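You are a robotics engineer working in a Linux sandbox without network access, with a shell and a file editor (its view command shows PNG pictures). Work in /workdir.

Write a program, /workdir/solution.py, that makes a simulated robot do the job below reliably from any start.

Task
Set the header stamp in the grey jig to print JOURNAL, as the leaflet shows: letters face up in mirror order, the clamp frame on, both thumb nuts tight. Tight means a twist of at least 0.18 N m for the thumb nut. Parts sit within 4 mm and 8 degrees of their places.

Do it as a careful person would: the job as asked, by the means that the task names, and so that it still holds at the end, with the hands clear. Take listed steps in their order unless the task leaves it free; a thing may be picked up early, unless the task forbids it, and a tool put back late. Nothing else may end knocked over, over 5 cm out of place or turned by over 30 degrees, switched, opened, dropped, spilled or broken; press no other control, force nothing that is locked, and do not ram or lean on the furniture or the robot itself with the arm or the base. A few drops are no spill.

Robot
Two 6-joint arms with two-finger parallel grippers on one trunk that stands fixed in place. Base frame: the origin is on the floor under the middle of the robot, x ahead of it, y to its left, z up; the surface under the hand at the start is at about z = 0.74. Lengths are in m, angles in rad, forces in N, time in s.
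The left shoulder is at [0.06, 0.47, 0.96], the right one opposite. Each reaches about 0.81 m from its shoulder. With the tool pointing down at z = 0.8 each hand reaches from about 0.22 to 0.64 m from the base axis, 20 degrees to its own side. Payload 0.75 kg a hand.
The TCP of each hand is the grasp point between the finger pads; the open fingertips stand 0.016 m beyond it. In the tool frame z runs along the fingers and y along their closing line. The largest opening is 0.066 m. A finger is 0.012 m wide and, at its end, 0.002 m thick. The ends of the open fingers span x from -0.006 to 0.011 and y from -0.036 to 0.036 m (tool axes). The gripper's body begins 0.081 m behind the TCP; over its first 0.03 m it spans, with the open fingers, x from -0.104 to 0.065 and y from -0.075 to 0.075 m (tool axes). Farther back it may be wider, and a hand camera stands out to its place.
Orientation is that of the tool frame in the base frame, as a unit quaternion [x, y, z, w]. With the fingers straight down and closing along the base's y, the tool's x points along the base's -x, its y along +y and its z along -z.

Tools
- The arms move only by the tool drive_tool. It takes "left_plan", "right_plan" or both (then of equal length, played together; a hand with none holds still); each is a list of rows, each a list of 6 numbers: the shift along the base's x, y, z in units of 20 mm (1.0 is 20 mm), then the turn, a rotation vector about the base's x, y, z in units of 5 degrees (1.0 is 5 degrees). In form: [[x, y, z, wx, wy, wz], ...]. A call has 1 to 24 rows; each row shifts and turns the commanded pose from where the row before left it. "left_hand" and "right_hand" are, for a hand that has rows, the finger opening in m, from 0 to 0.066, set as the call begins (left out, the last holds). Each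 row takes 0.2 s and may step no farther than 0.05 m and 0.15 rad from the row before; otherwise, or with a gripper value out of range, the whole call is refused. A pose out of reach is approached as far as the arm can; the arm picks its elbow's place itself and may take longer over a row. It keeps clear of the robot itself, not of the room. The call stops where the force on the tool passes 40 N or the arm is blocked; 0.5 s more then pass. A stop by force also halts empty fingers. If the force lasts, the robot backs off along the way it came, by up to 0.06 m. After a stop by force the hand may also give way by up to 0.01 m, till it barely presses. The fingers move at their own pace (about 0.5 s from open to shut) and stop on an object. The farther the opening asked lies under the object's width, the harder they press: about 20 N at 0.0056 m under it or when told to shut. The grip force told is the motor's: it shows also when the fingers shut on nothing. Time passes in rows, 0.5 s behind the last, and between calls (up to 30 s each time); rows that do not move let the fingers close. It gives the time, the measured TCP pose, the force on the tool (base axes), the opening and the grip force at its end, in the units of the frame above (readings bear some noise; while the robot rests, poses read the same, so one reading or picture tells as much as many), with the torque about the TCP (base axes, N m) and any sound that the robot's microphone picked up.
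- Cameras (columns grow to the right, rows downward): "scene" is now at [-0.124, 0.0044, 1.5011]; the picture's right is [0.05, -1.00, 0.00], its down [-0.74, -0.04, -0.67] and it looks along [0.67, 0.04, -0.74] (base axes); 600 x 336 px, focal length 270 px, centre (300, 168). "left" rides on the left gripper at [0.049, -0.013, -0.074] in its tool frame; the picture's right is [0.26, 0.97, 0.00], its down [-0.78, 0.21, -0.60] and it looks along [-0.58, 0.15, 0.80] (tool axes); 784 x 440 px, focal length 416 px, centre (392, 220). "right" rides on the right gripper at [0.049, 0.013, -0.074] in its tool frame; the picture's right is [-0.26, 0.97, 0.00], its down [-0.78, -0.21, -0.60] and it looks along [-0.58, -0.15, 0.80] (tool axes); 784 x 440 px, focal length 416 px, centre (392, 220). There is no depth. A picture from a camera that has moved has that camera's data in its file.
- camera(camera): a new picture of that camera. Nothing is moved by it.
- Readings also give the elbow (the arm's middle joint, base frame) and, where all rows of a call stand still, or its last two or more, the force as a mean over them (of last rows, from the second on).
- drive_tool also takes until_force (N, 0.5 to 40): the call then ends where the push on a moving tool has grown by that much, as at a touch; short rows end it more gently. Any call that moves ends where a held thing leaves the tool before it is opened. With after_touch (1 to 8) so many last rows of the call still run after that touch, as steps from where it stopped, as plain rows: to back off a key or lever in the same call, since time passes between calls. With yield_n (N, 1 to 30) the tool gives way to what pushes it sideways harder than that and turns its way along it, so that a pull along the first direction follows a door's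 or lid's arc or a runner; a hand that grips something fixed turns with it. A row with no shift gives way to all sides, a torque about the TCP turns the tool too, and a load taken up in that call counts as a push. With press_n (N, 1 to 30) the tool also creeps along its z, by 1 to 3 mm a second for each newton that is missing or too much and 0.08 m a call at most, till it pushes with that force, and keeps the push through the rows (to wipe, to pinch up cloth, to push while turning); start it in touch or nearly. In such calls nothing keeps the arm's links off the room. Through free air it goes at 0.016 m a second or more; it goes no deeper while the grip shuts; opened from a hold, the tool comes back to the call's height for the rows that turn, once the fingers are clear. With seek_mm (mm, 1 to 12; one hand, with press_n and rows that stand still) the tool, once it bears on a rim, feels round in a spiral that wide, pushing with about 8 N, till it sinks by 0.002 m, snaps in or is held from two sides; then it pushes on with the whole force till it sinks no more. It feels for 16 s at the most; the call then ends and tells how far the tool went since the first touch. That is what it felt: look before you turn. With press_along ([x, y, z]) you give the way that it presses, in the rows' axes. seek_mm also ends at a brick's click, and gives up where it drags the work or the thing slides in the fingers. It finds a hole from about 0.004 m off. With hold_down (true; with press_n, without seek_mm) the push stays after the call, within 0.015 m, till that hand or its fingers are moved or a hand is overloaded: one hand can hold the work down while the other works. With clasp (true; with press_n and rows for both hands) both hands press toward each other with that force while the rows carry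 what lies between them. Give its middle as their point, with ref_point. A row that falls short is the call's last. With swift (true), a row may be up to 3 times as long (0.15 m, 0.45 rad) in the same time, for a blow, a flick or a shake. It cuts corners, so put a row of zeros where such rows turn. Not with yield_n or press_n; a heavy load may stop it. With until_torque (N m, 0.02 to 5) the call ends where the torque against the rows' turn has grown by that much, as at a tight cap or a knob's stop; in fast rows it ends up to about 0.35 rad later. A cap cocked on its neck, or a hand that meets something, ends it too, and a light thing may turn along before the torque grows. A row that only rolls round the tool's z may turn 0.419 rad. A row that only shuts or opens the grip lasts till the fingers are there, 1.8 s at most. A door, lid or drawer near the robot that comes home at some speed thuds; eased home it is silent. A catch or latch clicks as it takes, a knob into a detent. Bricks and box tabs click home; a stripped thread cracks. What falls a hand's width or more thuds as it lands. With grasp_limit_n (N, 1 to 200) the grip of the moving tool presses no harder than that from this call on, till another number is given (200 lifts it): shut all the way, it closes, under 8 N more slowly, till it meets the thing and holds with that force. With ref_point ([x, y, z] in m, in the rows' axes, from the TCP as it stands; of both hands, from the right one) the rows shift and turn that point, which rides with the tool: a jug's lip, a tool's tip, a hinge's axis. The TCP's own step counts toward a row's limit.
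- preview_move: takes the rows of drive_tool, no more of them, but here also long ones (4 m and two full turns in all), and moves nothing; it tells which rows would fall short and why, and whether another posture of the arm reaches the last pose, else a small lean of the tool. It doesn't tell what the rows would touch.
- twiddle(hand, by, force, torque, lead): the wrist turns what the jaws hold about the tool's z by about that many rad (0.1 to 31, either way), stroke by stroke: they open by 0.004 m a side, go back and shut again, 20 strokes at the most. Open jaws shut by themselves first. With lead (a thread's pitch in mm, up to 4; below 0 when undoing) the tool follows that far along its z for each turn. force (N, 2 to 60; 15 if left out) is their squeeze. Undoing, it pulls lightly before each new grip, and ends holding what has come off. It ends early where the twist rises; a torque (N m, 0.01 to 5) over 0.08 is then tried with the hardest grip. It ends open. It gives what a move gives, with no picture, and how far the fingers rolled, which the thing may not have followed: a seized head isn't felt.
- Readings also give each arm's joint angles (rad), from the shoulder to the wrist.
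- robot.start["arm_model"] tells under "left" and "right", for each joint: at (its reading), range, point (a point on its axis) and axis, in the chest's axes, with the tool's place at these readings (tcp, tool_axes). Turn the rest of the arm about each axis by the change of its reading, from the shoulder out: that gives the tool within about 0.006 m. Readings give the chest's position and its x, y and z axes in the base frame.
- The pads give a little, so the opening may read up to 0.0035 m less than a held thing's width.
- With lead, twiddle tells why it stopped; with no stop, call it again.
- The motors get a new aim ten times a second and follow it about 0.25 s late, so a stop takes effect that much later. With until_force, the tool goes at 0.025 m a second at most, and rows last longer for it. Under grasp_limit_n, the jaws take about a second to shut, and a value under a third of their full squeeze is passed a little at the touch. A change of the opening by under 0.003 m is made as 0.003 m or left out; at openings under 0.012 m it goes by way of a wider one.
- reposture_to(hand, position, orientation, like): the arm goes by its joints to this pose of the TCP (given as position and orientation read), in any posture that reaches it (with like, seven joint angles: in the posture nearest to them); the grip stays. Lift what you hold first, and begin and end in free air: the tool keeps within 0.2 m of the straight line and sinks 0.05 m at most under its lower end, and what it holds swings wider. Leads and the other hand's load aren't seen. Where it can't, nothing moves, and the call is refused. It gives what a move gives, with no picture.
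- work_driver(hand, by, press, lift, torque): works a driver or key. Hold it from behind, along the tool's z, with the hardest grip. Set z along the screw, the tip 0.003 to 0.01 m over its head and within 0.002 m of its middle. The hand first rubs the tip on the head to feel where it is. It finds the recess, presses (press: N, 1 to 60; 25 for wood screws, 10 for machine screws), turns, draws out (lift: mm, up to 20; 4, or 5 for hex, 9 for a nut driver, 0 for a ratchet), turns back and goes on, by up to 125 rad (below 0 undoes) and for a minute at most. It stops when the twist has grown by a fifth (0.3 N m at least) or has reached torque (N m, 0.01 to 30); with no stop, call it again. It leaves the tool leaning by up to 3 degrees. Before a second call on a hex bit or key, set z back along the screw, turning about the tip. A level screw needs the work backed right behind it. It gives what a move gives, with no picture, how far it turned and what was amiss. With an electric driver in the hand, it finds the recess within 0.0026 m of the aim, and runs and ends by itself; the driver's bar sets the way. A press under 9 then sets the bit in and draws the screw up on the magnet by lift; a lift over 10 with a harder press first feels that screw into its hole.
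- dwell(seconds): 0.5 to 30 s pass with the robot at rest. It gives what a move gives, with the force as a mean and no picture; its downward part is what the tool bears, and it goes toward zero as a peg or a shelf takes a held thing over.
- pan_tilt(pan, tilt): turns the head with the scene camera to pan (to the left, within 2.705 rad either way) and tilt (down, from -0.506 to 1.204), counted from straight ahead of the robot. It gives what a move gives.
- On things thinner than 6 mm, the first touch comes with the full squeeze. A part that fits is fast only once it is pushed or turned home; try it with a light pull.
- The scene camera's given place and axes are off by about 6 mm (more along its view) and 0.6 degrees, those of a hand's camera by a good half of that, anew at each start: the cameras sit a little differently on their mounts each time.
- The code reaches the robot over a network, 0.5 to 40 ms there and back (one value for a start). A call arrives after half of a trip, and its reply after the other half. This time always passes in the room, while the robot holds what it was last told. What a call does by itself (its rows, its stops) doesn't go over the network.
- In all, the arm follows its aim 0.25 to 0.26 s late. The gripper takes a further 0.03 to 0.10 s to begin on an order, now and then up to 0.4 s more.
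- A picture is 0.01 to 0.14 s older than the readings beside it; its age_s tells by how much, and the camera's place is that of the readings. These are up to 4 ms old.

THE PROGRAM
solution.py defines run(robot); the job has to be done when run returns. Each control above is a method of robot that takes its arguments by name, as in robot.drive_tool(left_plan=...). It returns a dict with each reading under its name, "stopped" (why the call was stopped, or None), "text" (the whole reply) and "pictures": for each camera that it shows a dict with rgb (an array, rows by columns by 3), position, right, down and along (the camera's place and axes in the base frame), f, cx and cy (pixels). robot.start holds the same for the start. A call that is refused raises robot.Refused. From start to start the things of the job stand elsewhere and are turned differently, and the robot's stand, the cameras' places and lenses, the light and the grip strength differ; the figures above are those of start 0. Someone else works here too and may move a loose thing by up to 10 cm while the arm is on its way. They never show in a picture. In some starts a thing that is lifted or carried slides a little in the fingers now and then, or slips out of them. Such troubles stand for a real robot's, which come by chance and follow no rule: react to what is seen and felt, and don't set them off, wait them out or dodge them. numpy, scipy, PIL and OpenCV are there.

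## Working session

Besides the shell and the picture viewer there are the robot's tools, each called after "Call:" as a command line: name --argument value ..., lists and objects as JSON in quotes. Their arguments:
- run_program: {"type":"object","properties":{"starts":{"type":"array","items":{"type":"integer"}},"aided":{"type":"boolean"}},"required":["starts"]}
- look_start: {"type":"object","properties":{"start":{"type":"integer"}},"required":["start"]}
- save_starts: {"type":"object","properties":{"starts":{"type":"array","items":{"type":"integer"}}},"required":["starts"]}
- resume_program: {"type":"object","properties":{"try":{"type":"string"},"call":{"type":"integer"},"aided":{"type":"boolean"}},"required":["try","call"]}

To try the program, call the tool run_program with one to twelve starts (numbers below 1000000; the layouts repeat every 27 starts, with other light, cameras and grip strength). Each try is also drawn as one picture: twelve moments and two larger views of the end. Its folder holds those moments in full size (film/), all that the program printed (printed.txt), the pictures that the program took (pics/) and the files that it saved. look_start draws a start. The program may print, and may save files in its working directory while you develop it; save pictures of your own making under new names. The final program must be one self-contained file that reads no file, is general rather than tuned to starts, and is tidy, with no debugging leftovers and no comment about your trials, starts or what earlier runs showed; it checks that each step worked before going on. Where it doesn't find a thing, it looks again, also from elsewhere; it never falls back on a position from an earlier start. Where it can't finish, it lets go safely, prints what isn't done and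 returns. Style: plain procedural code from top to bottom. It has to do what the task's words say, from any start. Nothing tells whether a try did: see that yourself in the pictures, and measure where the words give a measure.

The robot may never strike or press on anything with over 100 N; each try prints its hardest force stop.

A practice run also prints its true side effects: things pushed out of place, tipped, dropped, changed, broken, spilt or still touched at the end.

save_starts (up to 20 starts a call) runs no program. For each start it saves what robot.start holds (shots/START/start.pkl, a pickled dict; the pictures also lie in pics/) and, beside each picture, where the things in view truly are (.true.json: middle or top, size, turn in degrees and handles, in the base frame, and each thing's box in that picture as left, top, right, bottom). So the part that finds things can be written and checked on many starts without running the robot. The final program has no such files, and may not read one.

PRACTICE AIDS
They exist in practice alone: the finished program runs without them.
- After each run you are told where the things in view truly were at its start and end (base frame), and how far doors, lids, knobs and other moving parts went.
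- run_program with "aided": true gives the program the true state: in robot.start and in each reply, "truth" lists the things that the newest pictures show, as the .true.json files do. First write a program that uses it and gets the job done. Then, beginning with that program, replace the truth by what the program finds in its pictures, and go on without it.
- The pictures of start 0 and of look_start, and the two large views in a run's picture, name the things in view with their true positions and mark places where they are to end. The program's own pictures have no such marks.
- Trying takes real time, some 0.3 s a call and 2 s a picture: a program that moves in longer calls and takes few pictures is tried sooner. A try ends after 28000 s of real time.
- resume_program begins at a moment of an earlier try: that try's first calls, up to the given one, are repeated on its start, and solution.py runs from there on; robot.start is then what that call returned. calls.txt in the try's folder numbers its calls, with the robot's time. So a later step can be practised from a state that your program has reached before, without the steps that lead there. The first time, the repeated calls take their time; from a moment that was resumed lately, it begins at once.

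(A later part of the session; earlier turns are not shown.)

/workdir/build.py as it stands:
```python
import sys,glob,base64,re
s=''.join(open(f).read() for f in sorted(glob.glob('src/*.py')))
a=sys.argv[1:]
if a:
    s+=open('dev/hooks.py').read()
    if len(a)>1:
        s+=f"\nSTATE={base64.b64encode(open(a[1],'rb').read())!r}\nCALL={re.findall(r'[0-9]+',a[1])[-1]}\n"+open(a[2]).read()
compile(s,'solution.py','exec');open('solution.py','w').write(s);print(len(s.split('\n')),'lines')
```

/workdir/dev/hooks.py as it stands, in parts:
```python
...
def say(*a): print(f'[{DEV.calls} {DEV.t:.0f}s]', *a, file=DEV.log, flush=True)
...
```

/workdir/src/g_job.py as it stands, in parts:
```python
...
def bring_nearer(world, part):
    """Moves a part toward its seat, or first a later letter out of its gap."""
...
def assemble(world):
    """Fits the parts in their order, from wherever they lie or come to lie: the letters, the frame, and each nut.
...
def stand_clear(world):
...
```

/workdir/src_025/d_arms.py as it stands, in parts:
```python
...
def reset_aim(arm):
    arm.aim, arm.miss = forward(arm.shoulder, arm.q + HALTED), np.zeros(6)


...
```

```bash
cd /workdir; cat runs/026_start28/log.txt | cut -c1-230; cat runs/026_start28/printed.txt
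```

```text
[196 0s]  SEATED frame False 88.3 -14.1 -27.2 0.2 -1.2 -7.4 in stamp 88.2 -14.2 10.8 0.2 -1.2 -7.4
[197 371s]     travel left True [424.  21. 868.] miss -0.6 -0.4 -1.4 0.1 0.0 0.1 gap 65.9
[198 371s]   stamp left True score 0.82 alike 0.00 n 379 seen-model 0.2 0.0 -0.2 0.1 -0.4 0.1 rest 0.2 0.0 -0.2 0.1 -0.4 0.1
[198 371s]   refind J True score 0.77 alike 0.80 n 77 moved -0.1 0.1 -0.2 -0.0 0.1 0.5 | truth-est [-3.4 -0.1 -0.8] yaw -0.9 tilt 0
[198 371s]   refind O True score 0.81 alike 0.85 n 108 moved 0.2 -0.3 -0.6 -0.1 0.1 1.1 | truth-est [-3.5 -0.3 -0.4] yaw -1.0 tilt 0
[198 371s]   refind U True score 0.87 alike 0.83 n 93 moved -0.0 0.2 -0.3 0.2 0.1 0.0 | truth-est [-3.6  0.2 -0.2] yaw -0.1 tilt 0
[198 371s]   refind R True score 0.76 alike 0.85 n 103 moved 0.0 0.3 -0.3 0.3 -0.1 -0.7 | truth-est [-3.4  0.5 -0.3] yaw 1.3 tilt 0
[198 371s]   refind N True score 0.79 alike 0.83 n 132 moved -0.2 0.2 -0.1 0.2 0.1 -0.0 | truth-est [-3.5 -0.3 -0.2] yaw 0.3 tilt 0
[198 371s]   refind A True score 0.85 alike 0.81 n 111 moved -0.1 0.1 -0.2 -0.0 0.1 0.1 | truth-est [-3.5  0.1 -0.1] yaw -0.0 tilt 0
[198 371s]   refind L True score 0.84 alike 0.68 n 70 moved -0.2 0.1 -0.1 0.0 0.0 -0.1 | truth-est [-2.9  0.2 -0.6] yaw -0.7 tilt 0
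[198 371s] ROW True
[198 371s] PART frame real 342s cpu 4s
[198 371s]  plan frame right cost 12.0 final True w 40.0 tool in part [ -0.  -36.   18.2] z [ 0.    0.54 -0.84] x [0.  0.8 0.5] to 468.4 20.2 778.0 -0.0 -0.0 -179.9 lean 0
[199 380s]     travel left True [300. 400. 980.] miss 2.1 0.2 2.1 -0.2 -0.3 0.1 gap 65.9
[200 384s]     travel right True [545. -70. 831.] miss 1.3 -1.3 -3.9 -0.2 0.1 -0.2 gap 65.9
[201 384s]   stamp right True score 0.88 alike 0.00 n 160 seen-model -0.5 -0.2 0.7 0.1 -0.3 0.1 rest -0.2 -0.0 0.7 0.1 -0.2 0.0
[201 384s]   refind frame True score 0.84 alike 0.68 n 186 moved -2.9 -0.6 2.8 -1.2 -0.7 -0.3 | truth-est [-2.6 -0.6  0.4] yaw -0.4 tilt 0
[201 384s]  SEATED frame False 86.1 -14.8 -24.4 -0.9 -2.0 -7.6 in stamp 86.1 -14.8 13.6 -0.9 -2.0 -7.6
[202 400s]       miss 0.0 -1.1 0.0 -0.3 0.2 0.2 elbow 0.58
[202 400s]    line_up True -0.1 -1.1 -0.2 -0.3 0.2 0.2 z 17.6
[203 401s]    sink 0.0 -1.7 -1.8 -0.3 0.1 -0.2 in stamp 86.1 -16.5 11.8 -1.3 -1.9 -7.8
[204 402s]    fingers 0 -> 39.2 force 33.1
[204 402s]  plan right right cost 6.3 final True w 40.0 tool in part [  0.5 -36.5  16.9] z [ 0.    0.54 -0.84] x [0.  0.8 0.5] to 467.7 20.4 778.0 0.0 0.0 0.0 lean 0
[205 405s]     travel right True [468. -16. 840.] miss -0.0 -0.0 -3.1 -0.4 0.2 0.0 gap 39.2
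[206 405s]   grip True score 0.73 alike 0.00 n 138 moved 0.2 0.3 -1.1 -1.0 0.0 0.1 gap 39.2 | truth-est [-1.8 -0.6  1.4] yaw -0.2 tilt 2
[207 411s]       miss -1.3 0.0 1.4 0.1 -0.0 -0.2 elbow 0.97
[208 412s]       miss -0.2 0.6 0.5 0.1 -0.2 -0.0 elbow 0.97
[208 412s]    line_up True -0.1 0.7 0.5 0.1 -0.2 -0.0 z 67.0
[209 414s]    sink -0.3 -0.1 -0.3 0.0 -0.1 -0.1 in stamp -0.3 -0.9 49.7 0.0 -0.1 -0.1
[210 415s]    sink -1.9 -1.2 -1.0 -0.0 0.2 0.2 in stamp -1.9 -1.2 45.0 -0.0 0.2 0.2
[211 416s]    sink -1.0 -0.8 1.5 0.1 0.0 0.1 in stamp -1.0 -0.8 37.5 0.1 0.0 0.1
[212 417s]    fingers 55.0 -> 55.1 force 0.1
[213 420s]     travel right True [468. -16. 840.] miss 0.0 0.5 3.4 0.2 -0.0 0.3 gap 55.1
[214 421s]    fingers 66.0 -> 65.9 force 0.0
[215 421s]   stamp right True score 0.92 alike 0.00 n 127 seen-model 0.0 0.1 0.5 0.1 -0.5 -0.1 rest 0.0 0.1 0.4 0.1 -0.4 -0.0
[215 421s]   refind frame True score 0.82 alike 0.63 n 133 moved -0.3 0.6 0.6 -0.7 0.0 -0.3 | truth-est [-2.4 -1.2 -0.1] yaw 0.2 tilt 0
[215 421s]  SEATED frame True -1.0 -0.2 0.1 -0.6 0.0 -0.2 in stamp -1.0 -0.2 38.1 -0.6 0.0 -0.2
[215 421s] CYCLE 0 []
[215 421s] PART frame real 418s cpu 29s
[215 421s]  plan frame left cost 12.7 final False w 40.0 tool in part [ 0.   2.8 18.5] z [-0.   -0.26 -0.97] x [-0.  -1.   0.3] to 365.0 -5.0 739.8 0.0 0.0 0.0 lean 0
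[216 431s]     travel right True [ 300. -400.  980.] miss -1.5 1.8 2.2 0.2 0.1 -0.2 gap 65.9
[217 435s]     travel left True [467.  34. 837.] miss -1.1 -0.1 -2.1 0.2 0.3 -0.3 gap 65.9
[218 435s]   stamp left True score 0.91 alike 0.00 n 101 seen-model -0.1 0.0 0.0 0.2 -0.8 -0.0 rest 0.0 -0.0 0.1 0.1 -0.8 -0.0
[218 435s]   refind frame True score 0.74 alike 0.67 n 118 moved 0.6 -0.3 0.5 0.4 0.1 0.2 | truth-est [-3.  -0.9 -0.6] yaw 0.0 tilt 0
[218 435s]  SEATED frame True -0.3 -0.5 0.6 -0.2 0.1 0.0 in stamp -0.3 -0.5 38.6 -0.2 0.1 0.0
[218 435s]  SEATED frame True -0.3 -0.5 0.6 -0.2 0.1 0.0 in stamp -0.3 -0.5 38.6 -0.2 0.1 0.0
[218 435s] CYCLE 1 []
[218 435s] PART frame real 438s cpu 34s
[218 435s]  plan frame left cost 11.6 final False w 40.0 tool in part [ 0.  12.3 18.4] z [-0.   -0.21 -0.98] x [-0.  -1.   0.2] to 365.0 -5.0 739.8 0.0 0.0 0.0 lean 0
[219 440s]     travel left True [467.  41. 837.] miss -0.2 -1.0 -0.6 0.1 0.4 0.0 gap 65.9
[220 440s]   refind frame True score 0.75 alike 0.71 n 115 moved 0.3 -0.5 -0.0 -0.0 0.0 0.0 | truth-est [-3.3 -0.4 -0.6] yaw -0.0 tilt 0
[220 440s]  SEATED frame True -0.0 -1.0 0.6 -0.2 0.1 0.1 in stamp -0.0 -1.0 38.6 -0.2 0.1 0.1
[220 440s]  SEATED frame True -0.0 -1.0 0.6 -0.2 0.1 0.1 in stamp -0.0 -1.0 38.6 -0.2 0.1 0.1
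[220 440s] CYCLE 2 []
[220 440s] PART frame real 448s cpu 38s
[220 440s]  plan frame left cost 11.7 final False w 40.0 tool in part [ 0.  12.3 18.4] z [-0.   -0.21 -0.98] x [-0.  -1.   0.2] to 365.0 -5.0 739.8 0.0 0.0 0.0 lean 0
[221 446s]     travel left True [467.  40. 837.] miss 1.1 0.9 0.6 -0.2 -0.0 0.0 gap 65.9
[222 446s]   refind frame True score 0.77 alike 0.68 n 116 moved 0.0 0.3 0.0 -0.0 0.1 0.0 | truth-est [-3.3 -0.7 -0.7] yaw -0.1 tilt 0
[222 446s]  SEATED frame True -0.0 -0.7 0.7 -0.2 0.2 0.1 in stamp -0.0 -0.7 38.7 -0.2 0.2 0.1
[222 446s]  SEATED frame True -0.0 -0.7 0.7 -0.2 0.2 0.1 in stamp -0.0 -0.7 38.7 -0.2 0.2 0.1
[222 446s] CYCLE 3 []
[223 451s]     travel left True [300. 400. 980.] miss 0.5 0.4 2.6 -0.1 -0.3 -0.0 gap 65.9
[223 451s] END real 463s cpu 42s
```

```bash
cd /workdir; sed -n 302,420p runs/025_start28/log.txt | grep -v "miss \|stamp right\|stamp left" | cut -c1-200
```

```text
[196 368s] PART frame real 593s cpu 74s
[196 368s]  SEATED frame False 88.3 -14.1 -27.2 0.2 -1.2 -7.4 in stamp 88.2 -14.2 10.8 0.2 -1.2 -7.4
[196 368s]  plan frame right cost 12.0 final True w 40.0 tool in part [ -0.  -36.   18.2] z [ 0.    0.54 -0.84] x [0.  0.8 0.5] to 468.4 20.2 778.0 -0.0 -0.0 -179.9 lean 0
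[199 379s]   refind frame True score 0.86 alike 0.69 n 126 moved -2.6 -1.0 2.6 -0.1 -0.4 -0.5 | truth-est [-2.9 -0.1  0.6] yaw -0.2 tilt 0
[199 379s]  SEATED frame False 86.2 -15.2 -24.6 0.2 -1.6 -7.8 in stamp 86.2 -15.2 13.4 0.2 -1.6 -7.8
[200 382s]    line_up True 0.5 -0.7 -0.6 -0.1 0.1 -0.0 z 17.4
[201 382s]    sink 0.5 -0.8 0.6 -0.1 0.1 -0.1 in stamp 86.8 -15.9 14.0 0.1 -1.4 -7.9
[202 384s]    fingers 0 -> 39.2 force 33.0
[202 384s]  plan right right cost 6.1 final True w 40.0 tool in part [  1.3 -35.9  18.4] z [-0.    0.55 -0.84] x [0.  0.8 0.5] to 467.8 20.3 778.0 0.0 0.0 0.0 lean 0
[204 387s]   grip True score 0.66 alike 0.00 n 115 moved 0.3 -0.1 -0.7 -1.2 -1.1 0.6 gap 39.2 | truth-est [-1.2  1.   1.5] yaw -0.6 tilt 2
[207 392s]    line_up True -0.6 -0.0 -0.2 -0.0 -0.0 0.2 z 67.0
[208 394s]    sink 0.2 0.9 3.8 0.3 -0.1 0.0 in stamp 0.2 0.9 57.8 0.3 -0.1 0.0
[209 395s]    sink 1.5 1.9 10.4 0.7 -0.4 -0.1 in stamp 1.5 1.9 57.4 0.7 -0.4 -0.1
[210 398s]    swing 16 [2. 0. 0.] in stamp 3.9 4.1 57.2 1.5 -0.9 -0.0
[211 402s]    swing 16 [3.5 0.  0. ] in stamp 4.6 4.9 57.0 1.5 -0.9 -0.3
[211 402s]  plan right right cost 6.6 final True w 40.0 tool in part [  1.  -36.2  18.3] z [-0.01  0.56 -0.83] x [0.  0.8 0.6] to 467.8 20.3 778.0 0.0 0.0 0.0 lean 0
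[213 405s]   grip True score 0.86 alike 0.00 n 113 moved 0.5 1.3 0.5 -2.1 0.3 -0.1 gap 39.2 | truth-est [-2.4 -0.5  0.3] yaw -0.1 tilt 3
[216 410s]    line_up True -0.6 0.5 -0.5 -0.0 0.0 0.2 z 67.0
[217 411s]    sink -0.3 -0.1 0.5 -0.0 -0.0 -0.1 in stamp -0.3 -0.1 54.5 -0.0 -0.0 -0.1
[218 412s]    sink -0.7 0.3 2.0 0.1 0.0 0.1 in stamp -0.7 0.3 49.0 0.1 0.0 0.1
[219 413s]    sink 0.4 1.8 11.7 0.7 -0.3 0.3 in stamp 0.4 1.8 47.7 0.7 -0.3 0.3
[220 417s]    swing 16 [2. 0. 0.] in stamp 1.1 2.5 47.1 0.8 -0.8 0.7
[221 421s]    swing 16 [3.5 0.  0. ] in stamp 1.1 3.0 46.3 1.0 -0.8 0.6
[221 421s]  plan right right cost 7.5 final True w 40.0 tool in part [  0.5 -38.1  16.5] z [-0.01  0.59 -0.8 ] x [0.  0.8 0.6] to 467.8 20.3 778.0 0.0 0.0 0.0 lean 0
[223 424s]   grip True score 0.70 alike 0.00 n 110 moved 0.4 -0.7 -0.9 -2.8 0.3 -0.6 gap 39.2 | truth-est [-2.5 -1.4 -0.2] yaw 0.6 tilt 5
[225 428s]    line_up True -0.7 0.3 0.8 0.1 0.0 -0.0 z 67.0
[226 429s]    sink 0.2 0.6 1.2 0.2 -0.1 -0.1 in stamp 0.2 0.6 55.2 0.2 -0.1 -0.1
[227 430s]    sink -0.1 0.1 1.2 0.2 -0.1 -0.1 in stamp -0.1 0.1 48.2 0.2 -0.1 -0.1
[228 431s]    sink 1.3 2.2 11.0 0.7 -0.4 -0.2 in stamp 1.3 2.2 47.0 0.7 -0.4 -0.2
[229 435s]    swing 16 [2. 0. 0.] in stamp 1.4 2.7 47.1 1.2 -0.2 -0.0
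[230 439s]    swing 16 [3.5 0.  0. ] in stamp 1.4 3.1 46.5 1.0 -0.6 0.2
[230 439s]  plan right right cost 8.7 final True w 40.0 tool in part [  0.4 -38.3  15.6] z [-0.01  0.63 -0.77] x [0.  0.8 0.6] to 467.8 20.3 778.0 0.0 0.0 0.0 lean 0
[232 442s]   grip True score 0.73 alike 0.00 n 105 moved 0.0 0.0 -1.9 -4.0 -0.0 -0.3 gap 39.2 | truth-est [-2.  -2.3  0. ] yaw -0.2 tilt 5
[234 446s]    line_up True 0.1 -0.3 0.9 0.3 0.0 -0.1 z 67.0
[235 447s]    sink 0.7 1.2 4.0 0.6 -0.0 -0.3 in stamp 0.7 1.2 58.0 0.6 -0.0 -0.3
[236 451s]    swing 16 [2. 0. 0.] in stamp 0.5 1.2 51.1 0.2 -0.2 -0.2
[237 452s]    sink 1.0 1.7 4.1 0.3 -0.3 -0.3 in stamp 1.0 1.7 51.1 0.3 -0.3 -0.3
[238 455s]    swing 16 [2. 0. 0.] in stamp 0.9 2.4 48.6 0.3 -0.5 -0.0
[239 456s]    sink 1.3 2.7 12.7 0.8 -0.6 -0.1 in stamp 1.3 2.7 48.7 0.8 -0.6 -0.1
[240 460s]    swing 16 [2. 0. 0.] in stamp 1.4 3.9 47.6 1.1 -0.3 0.1
[241 464s]    swing 16 [3.5 0.  0. ] in stamp 1.4 3.8 46.9 1.2 -0.4 -0.1
[241 464s]  plan right right cost 10.1 final True w 40.0 tool in part [  0.6 -39.4  14.7] z [-0.01  0.69 -0.73] x [0.  0.7 0.7] to 467.8 20.3 778.0 0.0 0.0 0.0 lean 0
[243 468s]   grip True score 0.78 alike 0.00 n 108 moved -0.1 -0.4 -0.7 -2.4 0.6 -0.0 gap 39.2 | truth-est [-2.3 -2.4  1.2] yaw 0.2 tilt 3
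[245 471s]    line_up True -0.3 0.6 -0.4 -0.1 0.0 -0.1 z 67.0
[246 472s]    sink -0.8 1.0 3.7 0.2 -0.3 0.1 in stamp -0.8 1.0 57.7 0.2 -0.3 0.1
[247 473s]    sink -1.8 0.4 1.0 -0.1 0.0 -0.1 in stamp -1.8 0.4 48.0 -0.1 0.0 -0.1
[248 474s]    sink 0.2 3.4 10.3 0.9 -0.0 -0.1 in stamp 0.2 3.4 46.3 0.9 -0.0 -0.1
[249 478s]    swing 16 [2. 0. 0.] in stamp 0.7 3.9 46.4 1.3 -0.4 0.0
[250 482s]    swing 16 [3.5 0.  0. ] in stamp 1.1 4.0 46.1 1.4 -0.6 0.2
[250 482s]  plan right NONE
[252 487s]   grip True score 0.83 alike 0.00 n 99 moved 0.2 -0.3 -1.2 -4.3 0.8 -0.4 gap 39.2 | truth-est [-2.4 -3.   0.1] yaw 0.1 tilt 6
[253 488s]    line_up True 1.0 -1.9 1.2 0.2 -0.1 -0.0 z 18.4
[254 489s]    sink 1.3 -1.6 3.6 0.5 0.3 -0.4 in stamp 87.5 -16.7 14.5 0.6 -1.2 -8.2
[255 490s]    fingers 55.0 -> 55.1 force 0.0
[257 494s]    fingers 66.0 -> 65.9 force 0.1
[258 494s]   refind frame True score 0.77 alike 0.69 n 158 moved -0.1 -0.7 -0.9 0.4 0.0 0.1 | truth-est [-3.2 -1.8  0.4] yaw 0.1 tilt 0
[258 494s]  SEATED frame False 87.4 -17.4 -24.4 1.0 -1.1 -8.1 in stamp 87.4 -17.5 13.6 1.0 -1.1 -8.1
[258 494s]  plan frame right cost 10.9 final True w 40.0 tool in part [ -0.  -35.5  18.4] z [ 0.    0.5  -0.87] x [0.  0.9 0.5] to 467.8 20.3 778.0 -0.0 -0.0 -180.0 lean 0
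[260 498s]   refind frame True score 0.87 alike 0.71 n 133 moved -0.2 -1.8 0.6 -0.3 -0.1 -0.0 | truth-est [-3.  -0.1 -0.2] yaw 0.1 tilt 0
[260 498s]  SEATED frame False 87.2 -19.2 -23.8 0.8 -1.2 -8.1 in stamp 87.1 -19.3 14.2 0.8 -1.2 -8.1
[263 504s]    line_up True 0.2 1.4 1.4 0.1 0.1 -0.1 z 18.2
[264 505s]    sink -1.3 -0.5 -2.8 -0.2 0.4 0.1 in stamp 85.8 -19.8 11.4 0.6 -0.8 -8.0
[265 507s]    fingers 0 -> 39.2 force 32.7
[265 507s]  plan right right cost 5.6 final True w 40.0 tool in part [  0.2 -35.9  15.8] z [-0.    0.5  -0.87] x [0.  0.9 0.5] to 467.9 20.4 778.0 0.0 0.0 0.0 lean 0
[267 510s]   grip True score 0.81 alike 0.00 n 113 moved 0.0 0.7 -0.5 -1.2 0.3 -0.4 gap 39.2 | truth-est [-2.6 -0.  -0.1] yaw 0.3 tilt 2
[271 517s]    line_up True -0.4 -0.4 -1.5 -0.3 0.3 -0.1 z 67.0
[272 518s]    sink 1.0 -0.2 2.4 0.1 -0.4 0.1 in stamp 1.0 -0.2 56.4 0.1 -0.4 0.1
[273 519s]    sink 0.8 0.1 3.1 0.1 -0.5 -0.0 in stamp 0.8 0.1 50.1 0.1 -0.5 -0.0
[274 521s]    sink 1.4 1.9 12.6 0.6 -0.8 0.1 in stamp 1.4 1.9 48.6 0.6 -0.8 0.1
[275 524s]    swing 16 [2. 0. 0.] in stamp 1.5 2.1 48.4 0.9 -0.6 0.2
[276 528s]    swing 16 [3.5 0.  0. ] in stamp 1.6 2.4 47.8 0.8 -0.5 0.3
[276 528s]  plan right right cost 6.0 final True w 40.0 tool in part [  0.3 -36.9  15.5] z [-0.    0.52 -0.86] x [-0.   0.9  0.5] to 467.9 20.4 778.0 0.0 0.0 0.0 lean 0
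[278 531s]   grip True score 0.75 alike 0.00 n 109 moved 0.1 0.7 -0.8 -3.3 -0.9 -0.1 gap 39.2 | truth-est [-1.8 -2.4  0.7] yaw -0.0 tilt 3
[284 541s]    line_up True -0.4 -0.3 -1.1 -0.1 -0.0 -0.3 z 67.0
[285 542s]    sink -0.1 1.2 2.8 0.2 0.0 -0.1 in stamp -0.1 1.2 56.8 0.2 0.0 -0.1
[286 544s]    sink 0.6 2.1 7.1 0.4 -0.1 -0.0 in stamp 0.6 2.1 54.1 0.4 -0.1 -0.0
[287 547s]    swing 16 [2. 0. 0.] in stamp 1.7 2.8 53.5 0.5 0.1 -0.2
[288 551s]    swing 16 [3.5 0.  0. ] in stamp 2.6 3.3 51.5 0.6 -0.1 -0.6
```

```bash
cd /workdir; cp runs/025_start28/state_196.pkl dev/state_258.pkl; cat > dev/x7.py <<'EOF'

PATIENCE = 1200
def experiment(w):
    global seated
    fr = w.parts['frame']
    for a in w.arms: reset_aim(a)
    w.parts['first nut'].done = w.parts['second nut'].done = True
    for n in range(4):
        assemble(w)
        say('CYCLE', n, [p.name for p in w.parts.values() if not p.done])
        if not fr.done or n == 3: break
        fr.done, fr.waits, fr.tries = False, True, 0
        keep = seated; seated = lambda w, p: False
        bring_nearer(w, fr)
        seated = keep
    stand_clear(w)
EOF
python3 build.py dev dev/state_258.pkl dev/x7.py
```

```text
1821 lines
```

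Call:
resume_program --try "025_start28" --call 258 --aided true

```text
start 28: the program ran to its end; ended at 1219 s after 345 calls; force stops 0; side effects: none; picture: runs/027_start28/film.png
truly, at the start (base frame, m): letter block middle [0.488, 0.257, 0.76], turned -97.0 degrees; letter block middle [0.375, -0.215, 0.76], turned -103.0 degrees; letter block middle [0.439, -0.23, 0.76], turned -103.0 degrees; letter block middle [0.363, -0.264, 0.76], turned -103.0 degrees; letter block middle [0.554, 0.248, 0.76], turned -97.0 degrees; letter block middle [0.495, 0.306, 0.76], turned -97.0 degrees; letter block middle [0.56, 0.298, 0.76], turned -97.0 degrees; clamp frame middle [0.551, 0.005, 0.758], turned -98.0 degrees; thumb nut middle [0.651, 0.177, 0.746], turned 109.0 degrees; thumb nut middle [0.638, -0.131, 0.746], turned 76.0 degrees; header stamp block middle [0.465, 0.02, 0.772], turned -90.0 degrees; teal type tray middle [0.524, 0.277, 0.745], turned -97.0 degrees; frame rest middle [0.551, 0.005, 0.747], turned -98.0 degrees; blue type tray middle [0.401, -0.247, 0.745], turned -103.0 degrees
truly, at the end (base frame, m): letter block middle [0.465, -0.031, 0.786], turned -90.0 degrees; letter block middle [0.465, -0.016, 0.786], turned -90.0 degrees; letter block middle [0.465, 0.001, 0.786], turned -90.0 degrees; letter block middle [0.363, 0.069, 0.757], turned -90.0 degrees; letter block middle [0.465, 0.036, 0.786], turned -90.0 degrees; letter block middle [0.465, 0.054, 0.786], turned -90.0 degrees; letter block middle [0.465, 0.069, 0.786], turned -90.0 degrees; clamp frame middle [0.552, 0.001, 0.758], turned -98.0 degrees; fountain pen cap middle [0.428, -0.47, 0.777], turned -90.0 degrees; fountain pen cap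 middle [0.428, -0.515, 0.777], turned -90.0 degrees; nib section middle [0.485, -0.47, 0.784], turned 90.0 degrees; nib section middle [0.485, -0.515, 0.784], turned 90.0 degrees; fountain pen cap middle [0.428, -0.56, 0.777], turned -90.0 degrees; blue type tray middle [0.401, -0.247, 0.745], turned -103.0 degrees; nib holder middle [0.455, -0.515, 0.767], turned -90.0 degrees; nib section middle [0.485, -0.56, 0.784], turned 90.0 degrees
```

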